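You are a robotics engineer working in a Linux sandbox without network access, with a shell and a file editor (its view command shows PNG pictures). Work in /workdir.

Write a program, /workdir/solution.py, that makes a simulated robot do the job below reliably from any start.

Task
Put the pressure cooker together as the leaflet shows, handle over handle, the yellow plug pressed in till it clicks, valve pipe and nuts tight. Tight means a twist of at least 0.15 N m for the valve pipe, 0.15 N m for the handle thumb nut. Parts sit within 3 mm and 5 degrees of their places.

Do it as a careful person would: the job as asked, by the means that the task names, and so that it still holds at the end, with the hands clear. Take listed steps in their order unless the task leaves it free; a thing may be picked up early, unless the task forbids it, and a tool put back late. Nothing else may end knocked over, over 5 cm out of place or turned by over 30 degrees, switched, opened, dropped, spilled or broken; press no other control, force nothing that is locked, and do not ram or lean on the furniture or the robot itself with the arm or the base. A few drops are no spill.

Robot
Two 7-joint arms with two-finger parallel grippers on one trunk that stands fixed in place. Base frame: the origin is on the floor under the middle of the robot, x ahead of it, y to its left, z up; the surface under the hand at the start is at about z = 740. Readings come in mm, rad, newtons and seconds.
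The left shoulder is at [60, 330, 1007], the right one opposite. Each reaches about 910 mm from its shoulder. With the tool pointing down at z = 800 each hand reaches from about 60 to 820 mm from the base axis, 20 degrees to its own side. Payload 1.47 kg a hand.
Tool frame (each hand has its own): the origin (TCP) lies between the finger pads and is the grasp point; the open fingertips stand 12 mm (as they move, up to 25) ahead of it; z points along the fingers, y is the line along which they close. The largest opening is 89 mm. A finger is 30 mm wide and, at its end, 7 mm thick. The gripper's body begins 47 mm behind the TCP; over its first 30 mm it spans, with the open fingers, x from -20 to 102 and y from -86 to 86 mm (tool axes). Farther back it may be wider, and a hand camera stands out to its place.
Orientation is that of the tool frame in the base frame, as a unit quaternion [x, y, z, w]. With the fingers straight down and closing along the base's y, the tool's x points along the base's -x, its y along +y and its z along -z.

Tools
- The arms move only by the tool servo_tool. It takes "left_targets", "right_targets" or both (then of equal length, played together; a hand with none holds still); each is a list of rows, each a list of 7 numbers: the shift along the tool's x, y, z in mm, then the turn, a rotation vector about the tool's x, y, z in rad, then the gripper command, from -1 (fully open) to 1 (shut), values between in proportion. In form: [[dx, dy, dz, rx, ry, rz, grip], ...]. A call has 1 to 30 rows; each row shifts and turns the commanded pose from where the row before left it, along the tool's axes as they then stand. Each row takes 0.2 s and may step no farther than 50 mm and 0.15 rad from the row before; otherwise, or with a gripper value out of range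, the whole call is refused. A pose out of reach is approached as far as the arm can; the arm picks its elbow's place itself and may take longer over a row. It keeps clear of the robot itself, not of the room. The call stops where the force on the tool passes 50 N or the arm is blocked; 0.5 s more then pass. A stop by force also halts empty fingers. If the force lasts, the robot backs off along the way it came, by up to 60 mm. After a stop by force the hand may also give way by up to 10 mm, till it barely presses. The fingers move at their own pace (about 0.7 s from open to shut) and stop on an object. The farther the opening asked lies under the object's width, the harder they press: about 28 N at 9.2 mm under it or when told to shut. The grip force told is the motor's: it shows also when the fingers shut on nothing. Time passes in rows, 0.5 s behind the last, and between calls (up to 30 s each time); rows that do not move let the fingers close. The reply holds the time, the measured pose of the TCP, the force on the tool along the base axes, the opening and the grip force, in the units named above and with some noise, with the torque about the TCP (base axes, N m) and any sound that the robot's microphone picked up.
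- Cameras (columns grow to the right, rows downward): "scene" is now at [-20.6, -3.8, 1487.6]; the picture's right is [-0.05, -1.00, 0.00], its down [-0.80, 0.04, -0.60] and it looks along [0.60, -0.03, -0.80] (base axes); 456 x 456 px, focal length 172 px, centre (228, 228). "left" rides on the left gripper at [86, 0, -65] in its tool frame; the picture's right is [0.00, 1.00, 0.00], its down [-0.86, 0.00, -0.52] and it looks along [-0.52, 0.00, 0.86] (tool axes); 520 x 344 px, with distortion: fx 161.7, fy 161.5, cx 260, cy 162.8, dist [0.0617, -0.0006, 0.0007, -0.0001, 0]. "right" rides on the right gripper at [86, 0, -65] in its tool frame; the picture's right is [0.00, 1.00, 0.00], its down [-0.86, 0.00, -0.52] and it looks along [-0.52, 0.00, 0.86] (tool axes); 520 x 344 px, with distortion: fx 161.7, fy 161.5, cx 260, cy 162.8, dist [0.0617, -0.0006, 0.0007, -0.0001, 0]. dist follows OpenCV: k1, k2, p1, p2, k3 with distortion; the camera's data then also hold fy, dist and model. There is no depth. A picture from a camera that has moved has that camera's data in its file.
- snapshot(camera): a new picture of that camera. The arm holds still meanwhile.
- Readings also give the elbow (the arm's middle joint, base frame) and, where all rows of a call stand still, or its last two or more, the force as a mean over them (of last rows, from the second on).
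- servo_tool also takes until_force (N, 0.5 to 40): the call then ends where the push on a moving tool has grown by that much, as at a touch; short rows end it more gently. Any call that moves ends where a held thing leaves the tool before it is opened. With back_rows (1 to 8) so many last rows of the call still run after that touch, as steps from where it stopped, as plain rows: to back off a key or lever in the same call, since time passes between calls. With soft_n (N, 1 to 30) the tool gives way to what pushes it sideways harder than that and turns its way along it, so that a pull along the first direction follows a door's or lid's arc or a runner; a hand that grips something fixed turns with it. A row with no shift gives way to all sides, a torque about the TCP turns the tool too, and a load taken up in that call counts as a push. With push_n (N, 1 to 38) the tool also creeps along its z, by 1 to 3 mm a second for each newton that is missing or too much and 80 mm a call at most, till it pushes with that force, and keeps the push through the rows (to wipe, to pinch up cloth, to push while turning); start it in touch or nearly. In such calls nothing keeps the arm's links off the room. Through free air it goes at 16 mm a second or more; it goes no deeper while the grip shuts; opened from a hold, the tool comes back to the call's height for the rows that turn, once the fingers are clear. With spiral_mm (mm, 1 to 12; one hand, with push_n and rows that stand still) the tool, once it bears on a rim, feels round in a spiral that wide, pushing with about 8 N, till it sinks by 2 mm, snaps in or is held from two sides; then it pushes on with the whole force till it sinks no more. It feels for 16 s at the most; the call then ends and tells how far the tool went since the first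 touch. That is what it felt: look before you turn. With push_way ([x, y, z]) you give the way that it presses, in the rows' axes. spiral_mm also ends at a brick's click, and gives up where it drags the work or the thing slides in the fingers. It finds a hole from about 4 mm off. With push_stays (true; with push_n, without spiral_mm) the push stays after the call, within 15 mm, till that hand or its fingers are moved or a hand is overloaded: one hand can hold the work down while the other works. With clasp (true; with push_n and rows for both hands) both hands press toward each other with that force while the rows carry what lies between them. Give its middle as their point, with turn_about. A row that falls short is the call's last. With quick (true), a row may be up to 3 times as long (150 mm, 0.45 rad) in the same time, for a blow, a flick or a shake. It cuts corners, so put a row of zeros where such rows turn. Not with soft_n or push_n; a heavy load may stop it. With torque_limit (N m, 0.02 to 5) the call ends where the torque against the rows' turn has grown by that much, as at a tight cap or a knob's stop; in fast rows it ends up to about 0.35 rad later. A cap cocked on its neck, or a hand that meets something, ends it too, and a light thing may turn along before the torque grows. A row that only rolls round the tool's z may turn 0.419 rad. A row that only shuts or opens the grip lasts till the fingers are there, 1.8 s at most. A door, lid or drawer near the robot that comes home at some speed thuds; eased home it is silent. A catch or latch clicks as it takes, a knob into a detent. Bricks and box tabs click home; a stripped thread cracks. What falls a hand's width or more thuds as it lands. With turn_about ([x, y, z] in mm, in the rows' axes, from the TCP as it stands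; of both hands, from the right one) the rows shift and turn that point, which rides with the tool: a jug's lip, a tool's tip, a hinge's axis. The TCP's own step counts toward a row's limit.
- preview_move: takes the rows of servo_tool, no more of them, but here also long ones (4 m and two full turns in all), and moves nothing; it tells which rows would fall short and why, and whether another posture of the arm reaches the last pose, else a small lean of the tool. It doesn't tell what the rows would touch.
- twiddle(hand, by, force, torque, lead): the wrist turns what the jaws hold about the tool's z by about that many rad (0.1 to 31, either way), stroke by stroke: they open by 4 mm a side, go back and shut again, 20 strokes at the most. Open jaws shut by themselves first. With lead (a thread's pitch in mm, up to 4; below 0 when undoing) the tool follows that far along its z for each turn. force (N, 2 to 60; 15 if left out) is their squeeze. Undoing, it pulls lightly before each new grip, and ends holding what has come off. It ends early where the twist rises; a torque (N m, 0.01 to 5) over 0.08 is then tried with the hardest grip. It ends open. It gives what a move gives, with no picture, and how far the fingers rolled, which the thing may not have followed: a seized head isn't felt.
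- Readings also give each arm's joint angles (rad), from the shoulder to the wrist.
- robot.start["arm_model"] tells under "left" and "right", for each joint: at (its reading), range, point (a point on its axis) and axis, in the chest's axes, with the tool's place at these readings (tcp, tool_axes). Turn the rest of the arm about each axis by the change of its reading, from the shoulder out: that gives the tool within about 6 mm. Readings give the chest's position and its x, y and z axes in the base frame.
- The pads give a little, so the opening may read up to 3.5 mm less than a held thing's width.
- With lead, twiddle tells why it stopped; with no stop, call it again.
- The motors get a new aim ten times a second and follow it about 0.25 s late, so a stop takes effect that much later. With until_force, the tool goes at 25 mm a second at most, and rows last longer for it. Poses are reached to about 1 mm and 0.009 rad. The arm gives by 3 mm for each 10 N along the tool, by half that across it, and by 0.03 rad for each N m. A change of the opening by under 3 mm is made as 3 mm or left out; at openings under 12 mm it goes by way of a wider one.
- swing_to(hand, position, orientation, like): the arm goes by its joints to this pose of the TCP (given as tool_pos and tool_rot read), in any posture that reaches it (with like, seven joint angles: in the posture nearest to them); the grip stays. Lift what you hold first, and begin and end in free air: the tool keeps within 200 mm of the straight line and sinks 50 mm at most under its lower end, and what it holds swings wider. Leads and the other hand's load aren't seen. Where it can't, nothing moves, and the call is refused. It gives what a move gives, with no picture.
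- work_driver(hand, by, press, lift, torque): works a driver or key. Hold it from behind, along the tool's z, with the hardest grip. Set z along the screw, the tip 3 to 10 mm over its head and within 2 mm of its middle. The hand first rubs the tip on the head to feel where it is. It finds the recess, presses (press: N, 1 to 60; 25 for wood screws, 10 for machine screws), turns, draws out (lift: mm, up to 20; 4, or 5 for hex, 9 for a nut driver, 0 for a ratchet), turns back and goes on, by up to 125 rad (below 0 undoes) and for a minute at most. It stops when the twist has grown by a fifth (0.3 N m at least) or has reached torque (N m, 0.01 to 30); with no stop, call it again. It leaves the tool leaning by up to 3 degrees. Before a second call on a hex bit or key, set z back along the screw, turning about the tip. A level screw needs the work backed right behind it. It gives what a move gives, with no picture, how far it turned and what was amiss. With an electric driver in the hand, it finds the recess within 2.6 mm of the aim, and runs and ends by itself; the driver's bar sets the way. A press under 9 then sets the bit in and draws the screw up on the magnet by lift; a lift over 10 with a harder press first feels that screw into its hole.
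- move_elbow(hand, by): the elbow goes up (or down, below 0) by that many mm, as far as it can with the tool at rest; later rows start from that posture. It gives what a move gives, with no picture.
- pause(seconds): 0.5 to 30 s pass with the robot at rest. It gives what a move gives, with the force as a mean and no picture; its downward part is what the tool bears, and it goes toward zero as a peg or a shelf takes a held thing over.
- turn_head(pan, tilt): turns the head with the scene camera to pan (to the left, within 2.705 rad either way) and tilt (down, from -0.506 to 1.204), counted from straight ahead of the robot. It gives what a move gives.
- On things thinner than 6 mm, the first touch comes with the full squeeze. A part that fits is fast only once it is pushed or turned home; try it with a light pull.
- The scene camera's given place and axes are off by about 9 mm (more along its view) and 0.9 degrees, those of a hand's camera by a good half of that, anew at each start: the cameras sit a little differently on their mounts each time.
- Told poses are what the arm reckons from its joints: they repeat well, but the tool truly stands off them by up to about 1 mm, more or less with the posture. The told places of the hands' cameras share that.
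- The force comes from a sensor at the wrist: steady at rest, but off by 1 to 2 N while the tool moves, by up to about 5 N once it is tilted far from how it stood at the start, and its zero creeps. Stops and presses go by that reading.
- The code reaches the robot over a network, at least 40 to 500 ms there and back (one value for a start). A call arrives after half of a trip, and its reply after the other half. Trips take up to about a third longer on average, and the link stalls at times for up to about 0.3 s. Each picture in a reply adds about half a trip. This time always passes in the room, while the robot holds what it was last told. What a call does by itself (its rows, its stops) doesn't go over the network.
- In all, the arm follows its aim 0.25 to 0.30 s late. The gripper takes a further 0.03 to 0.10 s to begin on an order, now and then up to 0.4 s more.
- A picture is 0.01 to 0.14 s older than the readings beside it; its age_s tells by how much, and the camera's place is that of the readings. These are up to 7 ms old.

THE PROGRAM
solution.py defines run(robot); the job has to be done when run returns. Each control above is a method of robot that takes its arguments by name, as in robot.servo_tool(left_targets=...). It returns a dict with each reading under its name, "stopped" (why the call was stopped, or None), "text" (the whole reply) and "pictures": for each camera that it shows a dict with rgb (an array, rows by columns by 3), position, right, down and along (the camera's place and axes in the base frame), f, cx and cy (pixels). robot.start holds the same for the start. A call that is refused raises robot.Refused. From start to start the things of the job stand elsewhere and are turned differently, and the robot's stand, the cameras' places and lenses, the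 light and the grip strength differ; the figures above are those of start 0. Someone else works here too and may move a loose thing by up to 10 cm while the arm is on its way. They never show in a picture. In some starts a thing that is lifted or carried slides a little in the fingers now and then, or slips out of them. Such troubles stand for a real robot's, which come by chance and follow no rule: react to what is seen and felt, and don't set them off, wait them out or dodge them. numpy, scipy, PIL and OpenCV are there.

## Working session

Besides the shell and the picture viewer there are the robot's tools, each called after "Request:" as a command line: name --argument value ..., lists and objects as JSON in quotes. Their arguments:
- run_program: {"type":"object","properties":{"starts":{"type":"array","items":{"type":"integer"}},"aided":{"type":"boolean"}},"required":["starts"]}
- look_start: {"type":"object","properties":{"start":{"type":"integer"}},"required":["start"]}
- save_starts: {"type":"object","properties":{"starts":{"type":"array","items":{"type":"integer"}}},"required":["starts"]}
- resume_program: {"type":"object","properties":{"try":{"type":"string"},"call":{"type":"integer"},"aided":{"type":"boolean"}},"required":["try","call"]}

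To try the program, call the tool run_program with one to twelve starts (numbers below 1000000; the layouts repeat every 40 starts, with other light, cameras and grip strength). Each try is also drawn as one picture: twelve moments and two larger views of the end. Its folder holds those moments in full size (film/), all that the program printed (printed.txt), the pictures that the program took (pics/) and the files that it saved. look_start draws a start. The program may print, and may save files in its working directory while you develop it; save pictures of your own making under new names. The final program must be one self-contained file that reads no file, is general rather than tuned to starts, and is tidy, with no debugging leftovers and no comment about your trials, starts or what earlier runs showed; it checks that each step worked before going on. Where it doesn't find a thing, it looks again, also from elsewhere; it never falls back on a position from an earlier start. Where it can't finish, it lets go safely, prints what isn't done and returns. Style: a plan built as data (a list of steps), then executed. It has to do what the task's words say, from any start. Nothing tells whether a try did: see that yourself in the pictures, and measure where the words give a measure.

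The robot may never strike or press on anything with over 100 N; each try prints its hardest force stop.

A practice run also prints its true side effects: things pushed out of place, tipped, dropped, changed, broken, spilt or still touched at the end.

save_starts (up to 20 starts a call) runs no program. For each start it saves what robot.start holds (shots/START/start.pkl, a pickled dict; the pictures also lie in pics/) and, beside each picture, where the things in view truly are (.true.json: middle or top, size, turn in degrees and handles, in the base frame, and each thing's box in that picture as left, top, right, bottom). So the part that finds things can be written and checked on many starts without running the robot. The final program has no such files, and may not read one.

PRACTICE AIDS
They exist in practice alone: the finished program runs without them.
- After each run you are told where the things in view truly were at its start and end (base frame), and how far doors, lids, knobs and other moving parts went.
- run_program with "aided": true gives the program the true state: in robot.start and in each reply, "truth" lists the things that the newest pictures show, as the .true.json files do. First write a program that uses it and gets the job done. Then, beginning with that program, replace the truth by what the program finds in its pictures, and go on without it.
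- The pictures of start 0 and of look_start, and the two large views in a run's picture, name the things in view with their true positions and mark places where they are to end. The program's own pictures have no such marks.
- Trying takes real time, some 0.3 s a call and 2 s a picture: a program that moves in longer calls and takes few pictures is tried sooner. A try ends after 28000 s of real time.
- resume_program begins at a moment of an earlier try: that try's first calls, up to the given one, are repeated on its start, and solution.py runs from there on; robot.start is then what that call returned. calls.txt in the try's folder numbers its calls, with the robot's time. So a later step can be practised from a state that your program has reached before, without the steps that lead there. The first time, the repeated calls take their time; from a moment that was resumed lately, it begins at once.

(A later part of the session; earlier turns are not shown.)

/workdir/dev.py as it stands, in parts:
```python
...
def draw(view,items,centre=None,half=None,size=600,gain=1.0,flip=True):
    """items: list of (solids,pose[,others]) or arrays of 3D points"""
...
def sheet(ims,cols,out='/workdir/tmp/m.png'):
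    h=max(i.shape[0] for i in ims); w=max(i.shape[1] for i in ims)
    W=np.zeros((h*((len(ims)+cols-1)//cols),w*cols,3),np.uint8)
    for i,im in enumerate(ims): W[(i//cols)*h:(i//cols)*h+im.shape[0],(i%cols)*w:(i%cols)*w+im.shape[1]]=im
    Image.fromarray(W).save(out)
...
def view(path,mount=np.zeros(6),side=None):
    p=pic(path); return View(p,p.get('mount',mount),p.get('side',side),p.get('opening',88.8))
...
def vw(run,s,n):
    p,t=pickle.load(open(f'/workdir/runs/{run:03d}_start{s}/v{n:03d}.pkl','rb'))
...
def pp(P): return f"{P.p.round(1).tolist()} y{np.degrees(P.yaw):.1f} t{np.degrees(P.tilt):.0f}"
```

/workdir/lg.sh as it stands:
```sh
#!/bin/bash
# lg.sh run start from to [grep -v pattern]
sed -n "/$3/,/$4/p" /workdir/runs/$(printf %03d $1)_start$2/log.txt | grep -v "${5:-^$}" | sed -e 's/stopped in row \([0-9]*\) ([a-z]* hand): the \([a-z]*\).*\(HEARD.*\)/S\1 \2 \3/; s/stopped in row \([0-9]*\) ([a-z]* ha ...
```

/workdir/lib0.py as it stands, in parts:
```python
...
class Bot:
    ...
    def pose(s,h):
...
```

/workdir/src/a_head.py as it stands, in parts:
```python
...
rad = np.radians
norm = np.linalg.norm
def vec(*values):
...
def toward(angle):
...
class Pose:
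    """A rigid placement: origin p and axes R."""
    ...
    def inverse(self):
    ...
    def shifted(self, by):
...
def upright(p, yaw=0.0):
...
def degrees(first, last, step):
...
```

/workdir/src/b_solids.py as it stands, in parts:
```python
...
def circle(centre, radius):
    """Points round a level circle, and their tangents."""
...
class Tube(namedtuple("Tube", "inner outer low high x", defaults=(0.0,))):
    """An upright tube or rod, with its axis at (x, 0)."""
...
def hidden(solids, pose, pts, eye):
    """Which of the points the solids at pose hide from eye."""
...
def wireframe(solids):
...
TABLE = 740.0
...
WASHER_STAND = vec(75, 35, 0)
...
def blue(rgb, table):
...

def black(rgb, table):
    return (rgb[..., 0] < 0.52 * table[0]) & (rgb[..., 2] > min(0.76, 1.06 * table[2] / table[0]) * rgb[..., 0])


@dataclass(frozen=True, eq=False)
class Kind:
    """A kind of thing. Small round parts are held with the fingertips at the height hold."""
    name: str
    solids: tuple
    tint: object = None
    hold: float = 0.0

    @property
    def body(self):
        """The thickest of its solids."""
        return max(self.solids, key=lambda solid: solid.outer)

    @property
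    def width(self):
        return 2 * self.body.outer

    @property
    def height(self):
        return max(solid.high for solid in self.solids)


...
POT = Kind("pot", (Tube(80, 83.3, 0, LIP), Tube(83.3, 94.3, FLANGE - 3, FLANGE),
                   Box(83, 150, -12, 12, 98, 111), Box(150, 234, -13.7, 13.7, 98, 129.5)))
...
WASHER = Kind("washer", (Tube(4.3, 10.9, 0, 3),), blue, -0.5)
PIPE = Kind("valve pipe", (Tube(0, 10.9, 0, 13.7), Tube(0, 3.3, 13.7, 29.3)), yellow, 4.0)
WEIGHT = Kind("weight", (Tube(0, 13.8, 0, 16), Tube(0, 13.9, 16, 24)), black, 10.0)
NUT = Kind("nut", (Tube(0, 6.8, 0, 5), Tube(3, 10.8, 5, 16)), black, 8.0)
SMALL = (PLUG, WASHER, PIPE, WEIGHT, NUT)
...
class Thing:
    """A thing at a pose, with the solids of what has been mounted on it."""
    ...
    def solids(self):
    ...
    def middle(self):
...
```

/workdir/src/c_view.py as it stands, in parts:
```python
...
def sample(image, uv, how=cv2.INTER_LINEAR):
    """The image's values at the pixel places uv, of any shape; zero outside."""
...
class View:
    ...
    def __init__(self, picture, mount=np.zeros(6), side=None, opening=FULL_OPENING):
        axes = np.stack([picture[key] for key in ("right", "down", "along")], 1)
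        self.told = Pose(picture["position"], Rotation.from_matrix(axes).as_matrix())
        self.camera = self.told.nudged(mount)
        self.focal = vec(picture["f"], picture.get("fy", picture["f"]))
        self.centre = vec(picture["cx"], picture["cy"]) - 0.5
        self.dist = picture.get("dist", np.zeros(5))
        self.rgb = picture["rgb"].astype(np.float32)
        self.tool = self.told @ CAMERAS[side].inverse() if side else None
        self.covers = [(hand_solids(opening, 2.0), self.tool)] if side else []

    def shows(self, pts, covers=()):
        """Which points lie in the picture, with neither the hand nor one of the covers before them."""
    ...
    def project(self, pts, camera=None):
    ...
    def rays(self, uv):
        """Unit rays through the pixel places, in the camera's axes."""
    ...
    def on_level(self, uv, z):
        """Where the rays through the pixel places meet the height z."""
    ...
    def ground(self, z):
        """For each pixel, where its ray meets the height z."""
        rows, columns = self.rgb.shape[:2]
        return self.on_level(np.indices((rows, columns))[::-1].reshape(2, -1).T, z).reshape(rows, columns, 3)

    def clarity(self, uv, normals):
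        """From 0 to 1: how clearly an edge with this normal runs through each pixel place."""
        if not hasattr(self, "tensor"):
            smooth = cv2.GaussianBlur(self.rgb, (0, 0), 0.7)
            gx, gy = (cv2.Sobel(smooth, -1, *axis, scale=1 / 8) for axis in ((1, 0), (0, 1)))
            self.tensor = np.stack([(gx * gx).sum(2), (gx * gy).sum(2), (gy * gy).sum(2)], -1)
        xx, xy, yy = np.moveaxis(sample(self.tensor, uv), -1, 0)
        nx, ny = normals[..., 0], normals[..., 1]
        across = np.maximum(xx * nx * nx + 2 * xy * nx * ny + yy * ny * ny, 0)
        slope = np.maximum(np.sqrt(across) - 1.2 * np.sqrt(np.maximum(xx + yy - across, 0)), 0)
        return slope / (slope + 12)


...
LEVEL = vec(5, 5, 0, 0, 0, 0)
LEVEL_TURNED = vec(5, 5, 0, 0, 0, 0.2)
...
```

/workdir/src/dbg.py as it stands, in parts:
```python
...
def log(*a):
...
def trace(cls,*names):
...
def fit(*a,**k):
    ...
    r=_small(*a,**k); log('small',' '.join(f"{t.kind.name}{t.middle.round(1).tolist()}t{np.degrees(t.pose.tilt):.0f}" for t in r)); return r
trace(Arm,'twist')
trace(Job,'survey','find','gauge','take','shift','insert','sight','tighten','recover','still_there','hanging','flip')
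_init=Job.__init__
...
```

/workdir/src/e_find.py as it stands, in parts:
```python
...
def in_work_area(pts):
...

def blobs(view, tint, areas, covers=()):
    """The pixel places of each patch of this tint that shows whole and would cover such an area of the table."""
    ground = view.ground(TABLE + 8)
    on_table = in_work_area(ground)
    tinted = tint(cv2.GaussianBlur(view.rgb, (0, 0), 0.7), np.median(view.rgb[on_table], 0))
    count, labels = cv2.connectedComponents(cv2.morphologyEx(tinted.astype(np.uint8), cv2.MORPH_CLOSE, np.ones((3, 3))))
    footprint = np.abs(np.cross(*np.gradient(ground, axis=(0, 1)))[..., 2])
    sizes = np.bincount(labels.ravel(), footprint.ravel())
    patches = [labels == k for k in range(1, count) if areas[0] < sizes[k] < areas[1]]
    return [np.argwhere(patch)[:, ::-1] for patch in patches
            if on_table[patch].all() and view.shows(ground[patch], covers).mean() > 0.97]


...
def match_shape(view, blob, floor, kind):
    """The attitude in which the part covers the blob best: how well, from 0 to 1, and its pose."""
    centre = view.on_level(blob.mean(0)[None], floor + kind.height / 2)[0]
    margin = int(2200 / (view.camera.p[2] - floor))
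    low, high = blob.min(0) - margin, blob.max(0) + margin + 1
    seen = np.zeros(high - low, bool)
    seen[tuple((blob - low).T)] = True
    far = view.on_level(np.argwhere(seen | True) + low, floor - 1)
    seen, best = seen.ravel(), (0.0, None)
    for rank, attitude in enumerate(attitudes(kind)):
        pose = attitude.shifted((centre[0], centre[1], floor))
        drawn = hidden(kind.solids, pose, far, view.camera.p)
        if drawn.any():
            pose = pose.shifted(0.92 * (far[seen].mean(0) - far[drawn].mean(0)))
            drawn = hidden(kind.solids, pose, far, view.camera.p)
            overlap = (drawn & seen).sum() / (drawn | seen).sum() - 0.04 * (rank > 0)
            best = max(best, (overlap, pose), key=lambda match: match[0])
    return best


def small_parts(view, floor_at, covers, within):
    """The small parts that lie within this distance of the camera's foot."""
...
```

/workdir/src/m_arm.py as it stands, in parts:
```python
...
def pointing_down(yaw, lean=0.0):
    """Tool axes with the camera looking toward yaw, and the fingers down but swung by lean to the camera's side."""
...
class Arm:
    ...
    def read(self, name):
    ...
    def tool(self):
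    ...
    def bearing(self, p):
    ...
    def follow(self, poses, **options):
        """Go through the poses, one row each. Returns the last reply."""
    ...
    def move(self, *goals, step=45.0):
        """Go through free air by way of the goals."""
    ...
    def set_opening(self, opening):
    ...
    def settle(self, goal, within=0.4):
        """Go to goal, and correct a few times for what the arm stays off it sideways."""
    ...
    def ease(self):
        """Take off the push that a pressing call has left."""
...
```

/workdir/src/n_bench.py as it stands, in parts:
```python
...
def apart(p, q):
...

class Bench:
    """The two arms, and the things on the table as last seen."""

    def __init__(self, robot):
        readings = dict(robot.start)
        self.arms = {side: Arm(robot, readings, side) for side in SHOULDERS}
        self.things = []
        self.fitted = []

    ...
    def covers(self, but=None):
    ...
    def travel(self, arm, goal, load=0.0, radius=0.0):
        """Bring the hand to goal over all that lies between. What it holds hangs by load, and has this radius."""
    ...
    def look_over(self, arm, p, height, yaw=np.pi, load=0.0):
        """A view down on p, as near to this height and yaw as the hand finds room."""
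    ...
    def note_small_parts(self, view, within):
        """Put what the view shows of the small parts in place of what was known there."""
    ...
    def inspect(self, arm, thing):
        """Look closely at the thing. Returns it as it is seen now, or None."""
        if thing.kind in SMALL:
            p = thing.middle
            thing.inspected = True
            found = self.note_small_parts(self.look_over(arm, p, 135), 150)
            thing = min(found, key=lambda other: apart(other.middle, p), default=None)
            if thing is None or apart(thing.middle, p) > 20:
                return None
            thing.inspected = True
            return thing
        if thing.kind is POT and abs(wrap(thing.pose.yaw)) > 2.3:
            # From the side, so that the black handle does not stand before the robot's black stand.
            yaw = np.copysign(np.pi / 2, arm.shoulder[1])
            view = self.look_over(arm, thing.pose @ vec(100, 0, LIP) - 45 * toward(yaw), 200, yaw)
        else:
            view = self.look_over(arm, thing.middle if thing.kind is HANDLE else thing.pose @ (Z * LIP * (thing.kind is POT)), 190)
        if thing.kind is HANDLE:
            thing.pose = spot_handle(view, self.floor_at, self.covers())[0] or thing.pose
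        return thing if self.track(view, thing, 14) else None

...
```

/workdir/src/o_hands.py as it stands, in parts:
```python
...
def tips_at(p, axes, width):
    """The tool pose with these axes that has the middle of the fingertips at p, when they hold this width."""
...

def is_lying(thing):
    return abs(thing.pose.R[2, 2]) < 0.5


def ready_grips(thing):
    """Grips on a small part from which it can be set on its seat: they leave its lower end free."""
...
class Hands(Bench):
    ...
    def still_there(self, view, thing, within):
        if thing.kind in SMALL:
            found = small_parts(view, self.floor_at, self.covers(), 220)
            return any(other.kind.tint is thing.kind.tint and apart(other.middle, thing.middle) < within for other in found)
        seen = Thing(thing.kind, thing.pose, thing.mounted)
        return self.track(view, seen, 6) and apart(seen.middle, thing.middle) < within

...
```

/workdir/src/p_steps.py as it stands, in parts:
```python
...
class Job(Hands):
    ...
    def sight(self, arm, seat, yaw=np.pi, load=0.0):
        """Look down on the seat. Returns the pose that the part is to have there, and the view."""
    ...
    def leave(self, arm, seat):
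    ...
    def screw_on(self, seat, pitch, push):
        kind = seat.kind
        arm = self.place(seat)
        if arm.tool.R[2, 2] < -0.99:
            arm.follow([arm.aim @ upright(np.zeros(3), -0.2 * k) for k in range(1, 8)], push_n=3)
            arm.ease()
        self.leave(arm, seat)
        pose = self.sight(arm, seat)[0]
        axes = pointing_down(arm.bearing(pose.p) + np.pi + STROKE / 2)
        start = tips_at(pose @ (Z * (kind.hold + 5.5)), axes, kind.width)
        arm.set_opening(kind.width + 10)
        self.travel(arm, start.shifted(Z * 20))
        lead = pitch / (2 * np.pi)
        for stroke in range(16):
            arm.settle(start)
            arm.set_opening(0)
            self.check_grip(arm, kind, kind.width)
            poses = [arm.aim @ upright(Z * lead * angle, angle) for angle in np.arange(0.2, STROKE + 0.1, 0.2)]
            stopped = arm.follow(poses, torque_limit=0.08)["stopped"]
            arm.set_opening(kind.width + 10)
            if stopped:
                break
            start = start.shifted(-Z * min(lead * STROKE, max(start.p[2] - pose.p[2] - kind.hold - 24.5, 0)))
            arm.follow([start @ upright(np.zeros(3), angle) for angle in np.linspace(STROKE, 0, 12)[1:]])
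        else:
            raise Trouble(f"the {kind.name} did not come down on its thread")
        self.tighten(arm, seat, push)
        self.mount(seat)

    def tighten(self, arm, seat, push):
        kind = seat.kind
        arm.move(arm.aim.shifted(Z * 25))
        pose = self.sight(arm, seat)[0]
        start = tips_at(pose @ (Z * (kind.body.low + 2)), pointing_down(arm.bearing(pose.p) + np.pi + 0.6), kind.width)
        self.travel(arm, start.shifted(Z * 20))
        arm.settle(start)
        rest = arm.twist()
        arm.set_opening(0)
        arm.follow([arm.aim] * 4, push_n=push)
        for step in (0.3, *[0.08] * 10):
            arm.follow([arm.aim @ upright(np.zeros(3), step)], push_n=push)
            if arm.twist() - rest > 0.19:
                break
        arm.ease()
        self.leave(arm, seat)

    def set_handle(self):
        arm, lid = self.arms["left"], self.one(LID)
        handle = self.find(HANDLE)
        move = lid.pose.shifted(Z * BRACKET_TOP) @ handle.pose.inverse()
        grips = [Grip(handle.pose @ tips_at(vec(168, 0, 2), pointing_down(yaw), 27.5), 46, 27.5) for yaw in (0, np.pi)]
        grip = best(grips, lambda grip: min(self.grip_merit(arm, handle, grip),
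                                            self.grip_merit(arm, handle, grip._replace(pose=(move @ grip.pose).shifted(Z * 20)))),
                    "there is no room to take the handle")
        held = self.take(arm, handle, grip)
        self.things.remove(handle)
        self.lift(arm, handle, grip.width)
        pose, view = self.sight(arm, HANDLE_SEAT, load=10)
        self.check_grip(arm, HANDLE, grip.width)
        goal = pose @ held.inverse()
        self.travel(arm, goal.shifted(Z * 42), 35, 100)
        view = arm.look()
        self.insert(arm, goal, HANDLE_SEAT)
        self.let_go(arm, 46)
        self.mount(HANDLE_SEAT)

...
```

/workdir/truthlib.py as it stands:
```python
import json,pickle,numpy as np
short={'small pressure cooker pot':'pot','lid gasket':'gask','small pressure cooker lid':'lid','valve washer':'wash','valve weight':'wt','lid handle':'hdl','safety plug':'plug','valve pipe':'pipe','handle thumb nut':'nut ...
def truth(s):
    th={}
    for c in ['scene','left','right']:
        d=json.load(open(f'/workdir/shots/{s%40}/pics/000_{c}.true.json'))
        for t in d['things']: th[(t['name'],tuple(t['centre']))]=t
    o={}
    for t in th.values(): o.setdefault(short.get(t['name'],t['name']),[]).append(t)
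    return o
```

```bash
cd /workdir && ./lg.sh 27 3 "put the weight" "!!!!" "> find\|still_there\|> sight\|> twist\|right {} "; cat > tmp/t2.py <<'E'
exec(open('/workdir/dev.py').read())
ims=[]
for s,n in ((3,43),(3,44),(4,29),(4,31),(4,30),(4,33)):
    v=vw(27,s,n); g=v.ground(748); m=black(cv2.GaussianBlur(v.rgb,(0,0),.7),np.median(v.rgb[in_work_area(g)],0))
    im=v.rgb.astype(np.uint8).copy(); im[cv2.morphologyEx(m.astype(np.uint8),cv2.MORPH_GRADIENT,np.ones((2,2)))>0]=(255,0,255)
    ims.append(cv2.resize(im[:260,110:410][::-1,::-1],None,fx=1.7,fy=1.7,interpolation=cv2.INTER_CUBIC))
sheet(ims,3)
E
python3 tmp/t2.py
```

```text
 514.3 ===== put the weight on
 517.7 look #43 right [553.0,-335.4,827.8] y0.2 t180 w 34.1 | weight[625,-335,757]y-90t0 nut[525,-405,752]y-32t0
 517.7 small weight[625.3,-335.4,756.0]t0 nut[523.1,-407.6,754.8]t90
 517.7 < find weight [625.3,-335.4,744.0] y0.0 t0
 517.7 > take right weight [625.3,-335.4,744.0] y0.0 t0 ([625.3,-335.4,778.6] y-0.0 t180,43.80,27.80)
 521.5 look #44 right [625.5,-335.8,810.1] y0.2 t180 w 44.0 | weight[625,-335,757]y-90t0
 521.5 small nut[617.1,-335.7,752.0]t0
 521.5 ! take Trouble(the weight is no longer where it was seen)
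 521.5 !!!!! put the weight on Trouble(the weight is no longer where it was seen)
 523.8 ===== put the weight on
 525.4 look #45 right [557.7,-336.3,825.2] y-0.3 t180 w 44.0 | weight[625,-335,757]y-90t0 nut[525,-405,752]y-32t0
 525.4 small weight[624.9,-335.9,756.0]t0 nut[522.3,-405.9,754.8]t90
 525.4 < find weight [624.9,-335.9,744.0] y0.0 t0
 525.4 > take right weight [624.9,-335.9,744.0] y0.0 t0 ([624.9,-335.9,778.6] y-0.0 t180,43.80,27.80)
 529.1 look #46 right [624.8,-336.1,811.5] y-0.3 t180 w 44.0 | weight[625,-335,757]y-90t0
 529.1 small nut[617.6,-335.9,752.0]t0
 529.1 ! take Trouble(the weight is no longer where it was seen)
 529.1 !!!!! put the weight on Trouble(the weight is no longer where it was seen)
 531.4 ===== put the weight on
 533.0 look #47 right [557.6,-336.5,824.9] y0.2 t180 w 44.0 | weight[625,-335,757]y-90t0 nut[525,-405,752]y-32t0
 533.0 small weight[624.6,-335.3,756.0]t0 nut[522.9,-407.6,754.8]t90
 533.0 < find weight [624.6,-335.3,744.0] y0.0 t0
 533.0 > take right weight [624.6,-335.3,744.0] y0.0 t0 ([624.6,-335.3,778.6] y-0.0 t180,43.80,27.80)
 536.6 look #48 right [625.3,-336.0,811.0] y0.2 t180 w 44.0 | weight[625,-335,757]y-90t0
 536.6 small nut[617.3,-336.0,752.0]t0
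 536.6 ! take Trouble(the weight is no longer where it was seen)
 536.6 !!!!! put the weight on Trouble(the weight is no longer where it was seen)
 538.9 ===== put the weight on
 540.6 look #49 right [557.2,-335.5,824.6] y0.2 t180 w 44.0 | weight[625,-335,757]y-90t0 nut[525,-405,752]y-32t0
 540.6 small weight[625.1,-335.5,756.0]t0 nut[523.6,-405.2,754.8]t90
 540.6 < find weight [625.1,-335.5,744.0] y0.0 t0
 540.6 > take right weight [625.1,-335.5,744.0] y0.0 t0 ([625.1,-335.5,778.6] y-0.0 t180,43.80,27.80)
 544.3 look #50 right [624.8,-335.4,810.4] y-0.3 t180 w 44.0 | weight[625,-335,757]y-90t0
 544.3 small nut[617.3,-335.9,752.0]t0
 544.3 ! take Trouble(the weight is no longer where it was seen)
 544.3 !!!!! put the weight on Trouble(the weight is no longer where it was seen)
```

View /workdir/tmp/m.png

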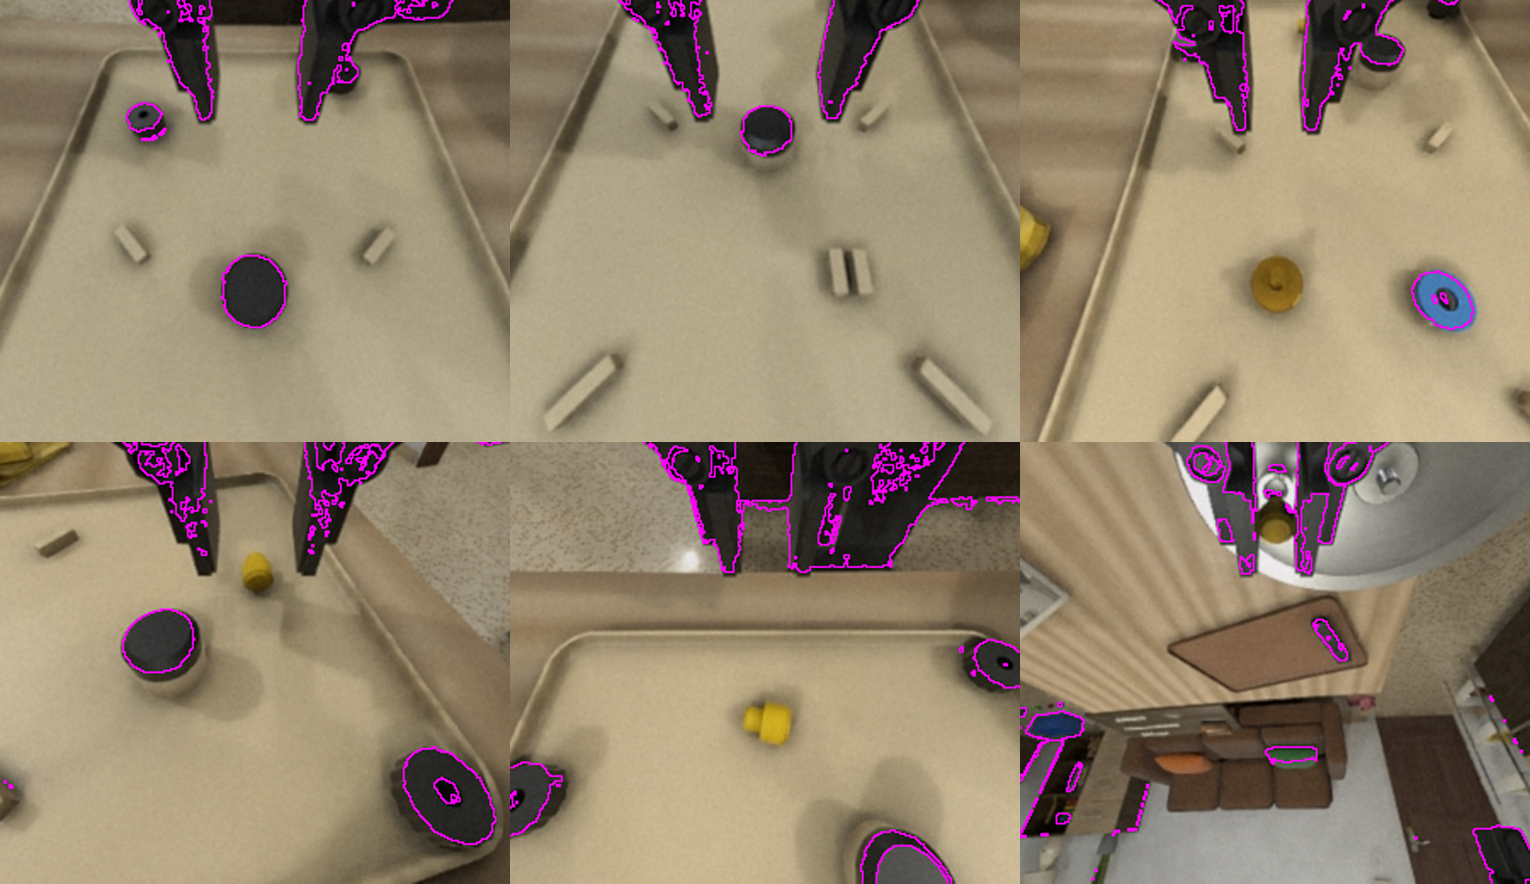

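```bash
cd /workdir && python3 - <<'E'
p='/workdir/src/b_solids.py'; s=open(p).read()
old=s[s.index('def black('):s.index('@dataclass(frozen=True')]
new='''def black(rgb, table):
    red, _, blue_share = np.moveaxis(rgb / table, -1, 0)
    return (red < 0.52) & (blue_share > red * np.interp(red, (0.3, 0.42), (0.8, 1.06))) & (blue_share < 0.95) & ~blue(rgb, table)


'''
s=s.replace(old,new)
s=s.replace('''    hold: float = 0.0
''','''    hold: float = 0.0
    bare: int = 0
''').replace('''    """A kind of thing. Small round parts are held with the fingertips at the height hold."""''','''    """A kind of thing. It has this tint, but for its first few solids, which are bare metal.

    Small round parts are held with the fingertips at the height hold.
    """''')
s=s.replace('WEIGHT = Kind("weight", (Tube(0, 13.8, 0, 16), Tube(0, 13.9, 16, 24)), black, 10.0)','WEIGHT = Kind("weight", (Tube(0, 13.9, 0, 16), Tube(0, 13.8, 16, 24.5)), black, 10.0, bare=1)')
open(p,'w').write(s)
p='/workdir/src/e_find.py'; s=open(p).read()
s=s.replace('drawn = hidden(kind.solids, pose, far, view.camera.p)','drawn = hidden(kind.solids[kind.bare:], pose, far, view.camera.p)')
open(p,'w').write(s)
E
cat > tmp/t4.py <<'E'
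exec(open('/workdir/dev.py').read())
from truthlib import truth
from collections import Counter,defaultdict
NM={'plug':'plug','washer':'wash','valve pipe':'pipe','weight':'wt','nut':'nut'}
C=defaultdict(Counter); E=defaultdict(list); bad=[]
for d in sorted(glob.glob('runs/025_start*')):
    s=int(d[-2:]); T=truth(s)
    g=T['gask'][0]; trp=upright(vec(*g['centre'][:2],740)-50*toward(rad(g['yaw']+90)),rad(g['yaw']+90))
    floor=lambda p: 752 if apart(trp@WASHER_STAND,p)<14 else TABLE+4*(np.abs((trp.inverse()@p)[:2])<(165,115)).all()
    t=T['pot'][0]; pot=upright(vec(*t['centre'][:2],740)-70.5*toward(rad(t['yaw'])),rad(t['yaw']))
    for f in sorted(glob.glob(f'{d}/*.pkl')):
        if 'lid' in f or 'handle' in f or 'surveyL' in f or 'cal' in f: continue
        v=view(f); far='survey' in f; found=small_parts(v,floor,[(POT.solids,pot)],330 if far else 150); used=[]
        for k in SMALL:
            for t in T.get(NM[k.name],[]):
                c=vec(*t['centre']); r=apart(c,v.camera.p)
                m=[th for th in found if apart(th.middle,c)<14]; used+=m
                if r>(320 if far else 140) or not v.shows(circle(c,22)[0],[(POT.solids,pot)]).all(): continue
                zone='far' if far else 'nadir' if r<40 else 'side'
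                res='miss' if not m else 'kind' if m[0].kind is not k else 'att' if abs(np.degrees(m[0].pose.tilt)-t['tilt'])>30 else 'ok'
                C[zone,k.name][res]+=1
                if res=='ok': E[zone,k.name].append(apart(m[0].middle,c))
                elif zone=='nadir' or res=='miss': bad.append((s,os.path.basename(f),k.name,res))
        for th in found:
            if th not in used and not(th.kind is WASHER and 'wash' not in T): bad.append((s,os.path.basename(f),'ghost',th.kind.name,th.middle.round().tolist()))
for k in sorted(C): print(k,dict(C[k]),np.round(np.max(E[k]) if E[k] else 0,1))
print(bad)
E
python3 tmp/t4.py
```

```text
('far', 'nut') {'att': 37, 'ok': 5, 'miss': 2} 7.7
('far', 'plug') {'att': 7, 'ok': 16} 9.0
('far', 'valve pipe') {'ok': 4, 'kind': 2} 10.2
('far', 'washer') {'ok': 7, 'miss': 1} 11.7
('far', 'weight') {'att': 10, 'kind': 4, 'miss': 1, 'ok': 1} 2.9
('nadir', 'nut') {'ok': 19, 'att': 5} 2.4
('nadir', 'plug') {'ok': 14} 1.3
('nadir', 'valve pipe') {'ok': 12} 1.5
('nadir', 'washer') {'ok': 11} 1.3
('nadir', 'weight') {'ok': 13} 1.4
('side', 'nut') {'ok': 10, 'att': 14, 'miss': 1} 2.1
('side', 'plug') {'ok': 11} 1.8
('side', 'valve pipe') {'ok': 8} 2.1
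('side', 'washer') {'ok': 8} 1.3
('side', 'weight') {'ok': 9, 'att': 11} 1.7
[(42, 'near_nut-411.pkl', 'nut', 'att'), (45, 'surveyM.pkl', 'weight', 'miss'), (47, 'near_nut-395.pkl', 'nut', 'att'), (57, 'near_nut-336.pkl', 'nut', 'att'), (57, 'near_nut-445.pkl', 'nut', 'att'), (57, 'surveyM.pkl', 'nut', 'miss'), (57, 'surveyR.pkl', 'nut', 'miss'), (74, 'near_nut-272.pkl', 'nut', 'att'), (76, 'near_plug.pkl', 'nut', 'miss'), (76, 'surveyM.pkl', 'washer', 'miss'), (76, 'surveyM.pkl', 'ghost', 'washer', [701.0, -265.0, 746.0])]
```

```bash
cd /workdir && cat > tmp/t2.py <<'E'
exec(open('/workdir/dev.py').read())
from truthlib import truth
ims=[]
for s,f in ((42,'near_nut-411'),(47,'near_nut-395'),(57,'near_nut-336'),(57,'near_nut-445'),(74,'near_nut-272'),(41,'near_nut-442'),(41,'near_plug'),(70,'near_plug'),(45,'near_plug'),(76,'near_plug')):
    v=view(f'runs/025_start{s}/{f}.pkl'); T=truth(s)
    c=min((vec(*t['centre']) for t in T['nut']),key=lambda c:apart(c,v.camera.p) if v.shows(c[None])[0] else 1e3)
    g=v.ground(748); m=black(cv2.GaussianBlur(v.rgb,(0,0),.7),np.median(v.rgb[in_work_area(g)],0))
    a=draw(v,[],centre=c,half=26,size=240,gain=1.8); rgb=v.rgb.copy(); v.rgb=rgb*.7+m[...,None]*vec(70,0,70).astype(np.float32)
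    b=draw(v,[(NUT.solids,Pose(c-Z*8))],centre=c,half=26,size=240); v.rgb=rgb; ims.append(np.vstack([a,b]))
    bl=min(blobs(v,black,(110,1500)),key=lambda b:norm(b.mean(0)-v.project(c)),default=None)
    if bl is not None: q,P=match_shape(v,bl,c[2]-8,NUT); print(s,round(q,2),pp(P))
sheet(ims,5)
E
python3 tmp/t2.py
```

```text
42 0.9 [580.4, -411.8, 760.0] y0.0 t180
47 0.89 [558.7, -395.0, 760.0] y0.0 t180
57 0.86 [477.2, -336.6, 760.0] y0.0 t180
57 0.91 [509.3, -445.8, 760.0] y0.0 t180
74 0.94 [574.8, -273.3, 760.0] y0.0 t180
41 0.84 [530.1, -443.5, 744.0] y0.0 t0
41 0.95 [483.0, -186.0, 744.0] y0.0 t0
70 0.87 [515.2, -246.3, 760.0] y0.0 t180
45 0.6 [498.5, -296.3, 744.0] y0.0 t0
76 0.85 [456.6, -293.2, 754.8] y45.0 t90
```

View /workdir/tmp/m.png

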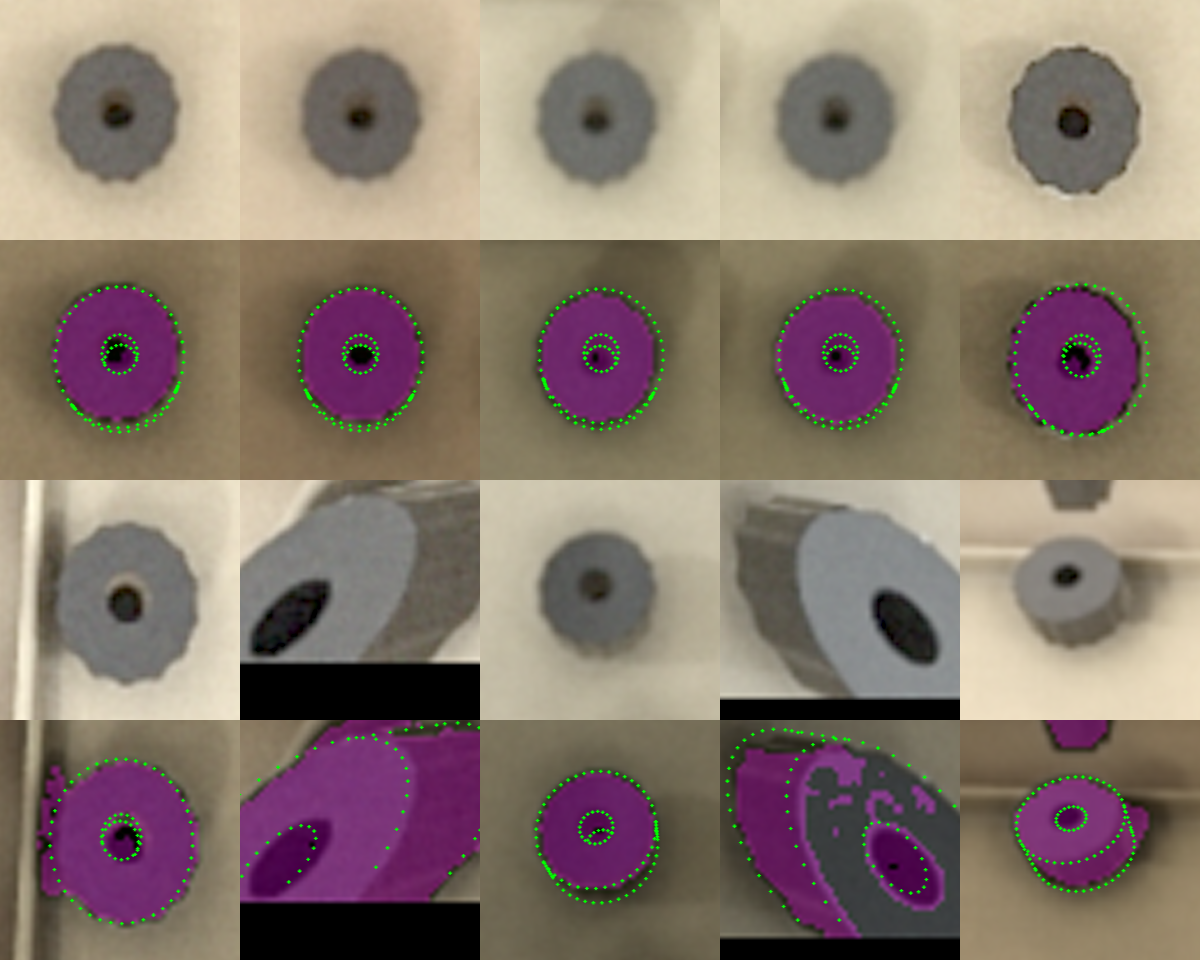

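```bash
cd /workdir && python3 - <<'E'
p='/workdir/src/b_solids.py'; s=open(p).read()
s=s.replace('Tube(3, 10.8, 5, 16)','Tube(3, 10.5, 5, 16)')
s=s.replace('& (blue_share < 0.95) & ~blue(rgb, table)','& (blue_share < 0.95) & ~blue(rgb, table)')
open(p,'w').write(s)
p='/workdir/src/e_find.py'; s=open(p).read()
s=s.replace('''def blobs(view, tint, areas, covers=()):''','''def tinted(view, tint):
    """Which pixels have this tint."""
    on_table = in_work_area(view.ground(TABLE + 8))
    return tint(cv2.GaussianBlur(view.rgb, (0, 0), 0.7), np.median(view.rgb[on_table | ~on_table.any()], 0))


def silhouette(view, kind, pose):
    """The pixel places that the tinted solids of a part at pose would cover."""
    solids = kind.solids[kind.bare:]
    uv = view.project(pose @ wireframe(solids))
    low = np.maximum(np.nan_to_num(uv).min(0), 0).astype(int)
    high = np.minimum(np.nan_to_num(uv).max(0) + 2, view.rgb.shape[1::-1]).astype(int)
    uv = np.argwhere(np.ones(np.maximum(high - low, 1))) + low
    return uv[hidden(solids, pose, view.camera @ (view.rays(uv) * 1000), view.camera.p)]


def coverage(view, kind, pose):
    """The share of the part's silhouette at pose that has its tint."""
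    uv = silhouette(view, kind, pose)
    return float(sample(tinted(view, kind.tint).astype(np.float32), uv).sum() / max(len(uv), 1))


def blobs(view, tint, areas, covers=()):''')
s=s.replace('''    tinted = tint(cv2.GaussianBlur(view.rgb, (0, 0), 0.7), np.median(view.rgb[on_table], 0))
    count, labels = cv2.connectedComponents(cv2.morphologyEx(tinted.astype(np.uint8), cv2.MORPH_CLOSE, np.ones((3, 3))))
''','''    mask = cv2.morphologyEx(tinted(view, tint).astype(np.uint8), cv2.MORPH_CLOSE, np.ones((3, 3)))
    count, labels = cv2.connectedComponents(mask)
''')
s=s.replace("overlap = (drawn & seen).sum() / (drawn | seen).sum() - 0.04 * (rank > 0)","overlap = (drawn & seen).sum() / (drawn | seen).sum() - 0.04 * (rank > 0) - 0.1 * (rank == 1)")
open(p,'w').write(s)
p='/workdir/src/c_view.py'; s=open(p).read()
old=s[s.index('        rows, columns = self.rgb.shape[:2]\n'):s.index('    def clarity(')]
new='''        if z not in self.grounds:
            shape = self.rgb.shape
            self.grounds[z] = self.on_level(np.indices(shape[:2])[::-1].reshape(2, -1).T, z).reshape(shape)
        return self.grounds[z]

'''
s=s.replace(old,new).replace("        self.tool = self.told @","        self.grounds = {}\n        self.tool = self.told @")
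open(p,'w').write(s)
p='/workdir/src/n_bench.py'; s=open(p).read()
old=s[s.index('            found = self.note_small_parts(self.look_over(arm, p, 135), 150)'):s.index('        if thing.kind is POT and')]
new='''            view = self.look_over(arm, p, 135)
            thing = min(self.note_small_parts(view, 150), key=lambda other: apart(other.middle, p), default=None)
            if thing is None or apart(thing.middle, p) > 20:
                return None
            thing.pose = fit([view], thing.solids, thing.pose, LEVEL_TURNED if is_lying(thing) else LEVEL, (1.6, 1.2),
                             pivot=Z * thing.kind.height / 2)[0]
            thing.inspected = True
            return thing
'''
s=s.replace(old,new)
s=s.replace('''class Bench:''','''def is_lying(thing):
    return abs(thing.pose.R[2, 2]) < 0.5


class Bench:''')
open(p,'w').write(s)
p='/workdir/src/o_hands.py'; s=open(p).read()
s=s.replace('''def is_lying(thing):
    return abs(thing.pose.R[2, 2]) < 0.5


''','')
old=s[s.index('            found = small_parts(view, self.floor_at, self.covers(), 220)'):s.index('        seen = Thing(thing.kind')]
s=s.replace(old,'            return coverage(view, thing.kind, thing.pose) > 0.5\n')
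open(p,'w').write(s)
p='/workdir/src/p_steps.py'; s=open(p).read()
s=s.replace("if arm.tool.R[2, 2] < -0.99:","if kind is NUT and arm.tool.R[2, 2] < -0.99:")
s=s.replace('''        lead = pitch / (2 * np.pi)
        for stroke in range(16):
            arm.settle(start)
''','''        arm.settle(start)
        lead = pitch / (2 * np.pi)
        for stroke in range(16):
''')
s=s.replace("poses = [arm.aim @ upright(Z * lead * angle, angle)","poses = [start @ upright(Z * lead * angle, angle)")
old=s[s.index('    def tighten('):s.index('    def set_handle(')]
new='''    def tighten(self, arm, seat, push):
        """Brisk short turns, so that the thread takes the twist before the cooker can follow it."""
        kind = seat.kind
        arm.move(arm.aim.shifted(Z * 25))
        for angle in (0.36, 0.44, 0.52, 0.6):
            pose = self.sight(arm, seat)[0]
            start = tips_at(pose @ (Z * (kind.body.low + 2)), pointing_down(arm.bearing(pose.p) + np.pi + 0.3), kind.width)
            self.travel(arm, start.shifted(Z * 20))
            arm.settle(start)
            rest = arm.twist()
            arm.set_opening(0)
            arm.follow([arm.aim] * 4, push_n=push)
            arm.follow([arm.aim @ upright(np.zeros(3), angle * share) for share in (0.5, 1)], push_n=push)
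            twist = arm.read("wrist_torque")[2] - rest
            arm.ease()
            self.leave(arm, seat)
            if twist > 0.19:
                return

'''
s=s.replace(old,new)
open(p,'w').write(s)
p='/workdir/src/dbg.py'; s=open(p).read()
s=s.replace("trace(Arm,'twist')","""_coverage=coverage
def coverage(*a,**k):
    r=_coverage(*a,**k); log(f'coverage {r:.2f}'); return r""").replace("'still_there',","")
open(p,'w').write(s)
E
python3 tmp/t4.py | grep -v "far\|side"; ./build.sh tmp/x0.py
```

```text
('nadir', 'nut') {'ok': 24} 2.4
('nadir', 'plug') {'ok': 14} 1.3
('nadir', 'valve pipe') {'ok': 12} 1.5
('nadir', 'washer') {'ok': 11} 1.3
('nadir', 'weight') {'ok': 13} 1.4
[(45, 'surveyM.pkl', 'weight', 'miss'), (57, 'surveyM.pkl', 'nut', 'miss'), (57, 'surveyR.pkl', 'nut', 'miss'), (76, 'near_plug.pkl', 'nut', 'miss'), (76, 'surveyM.pkl', 'washer', 'miss'), (76, 'surveyM.pkl', 'ghost', 'washer', [701.0, -265.0, 746.0])]
```

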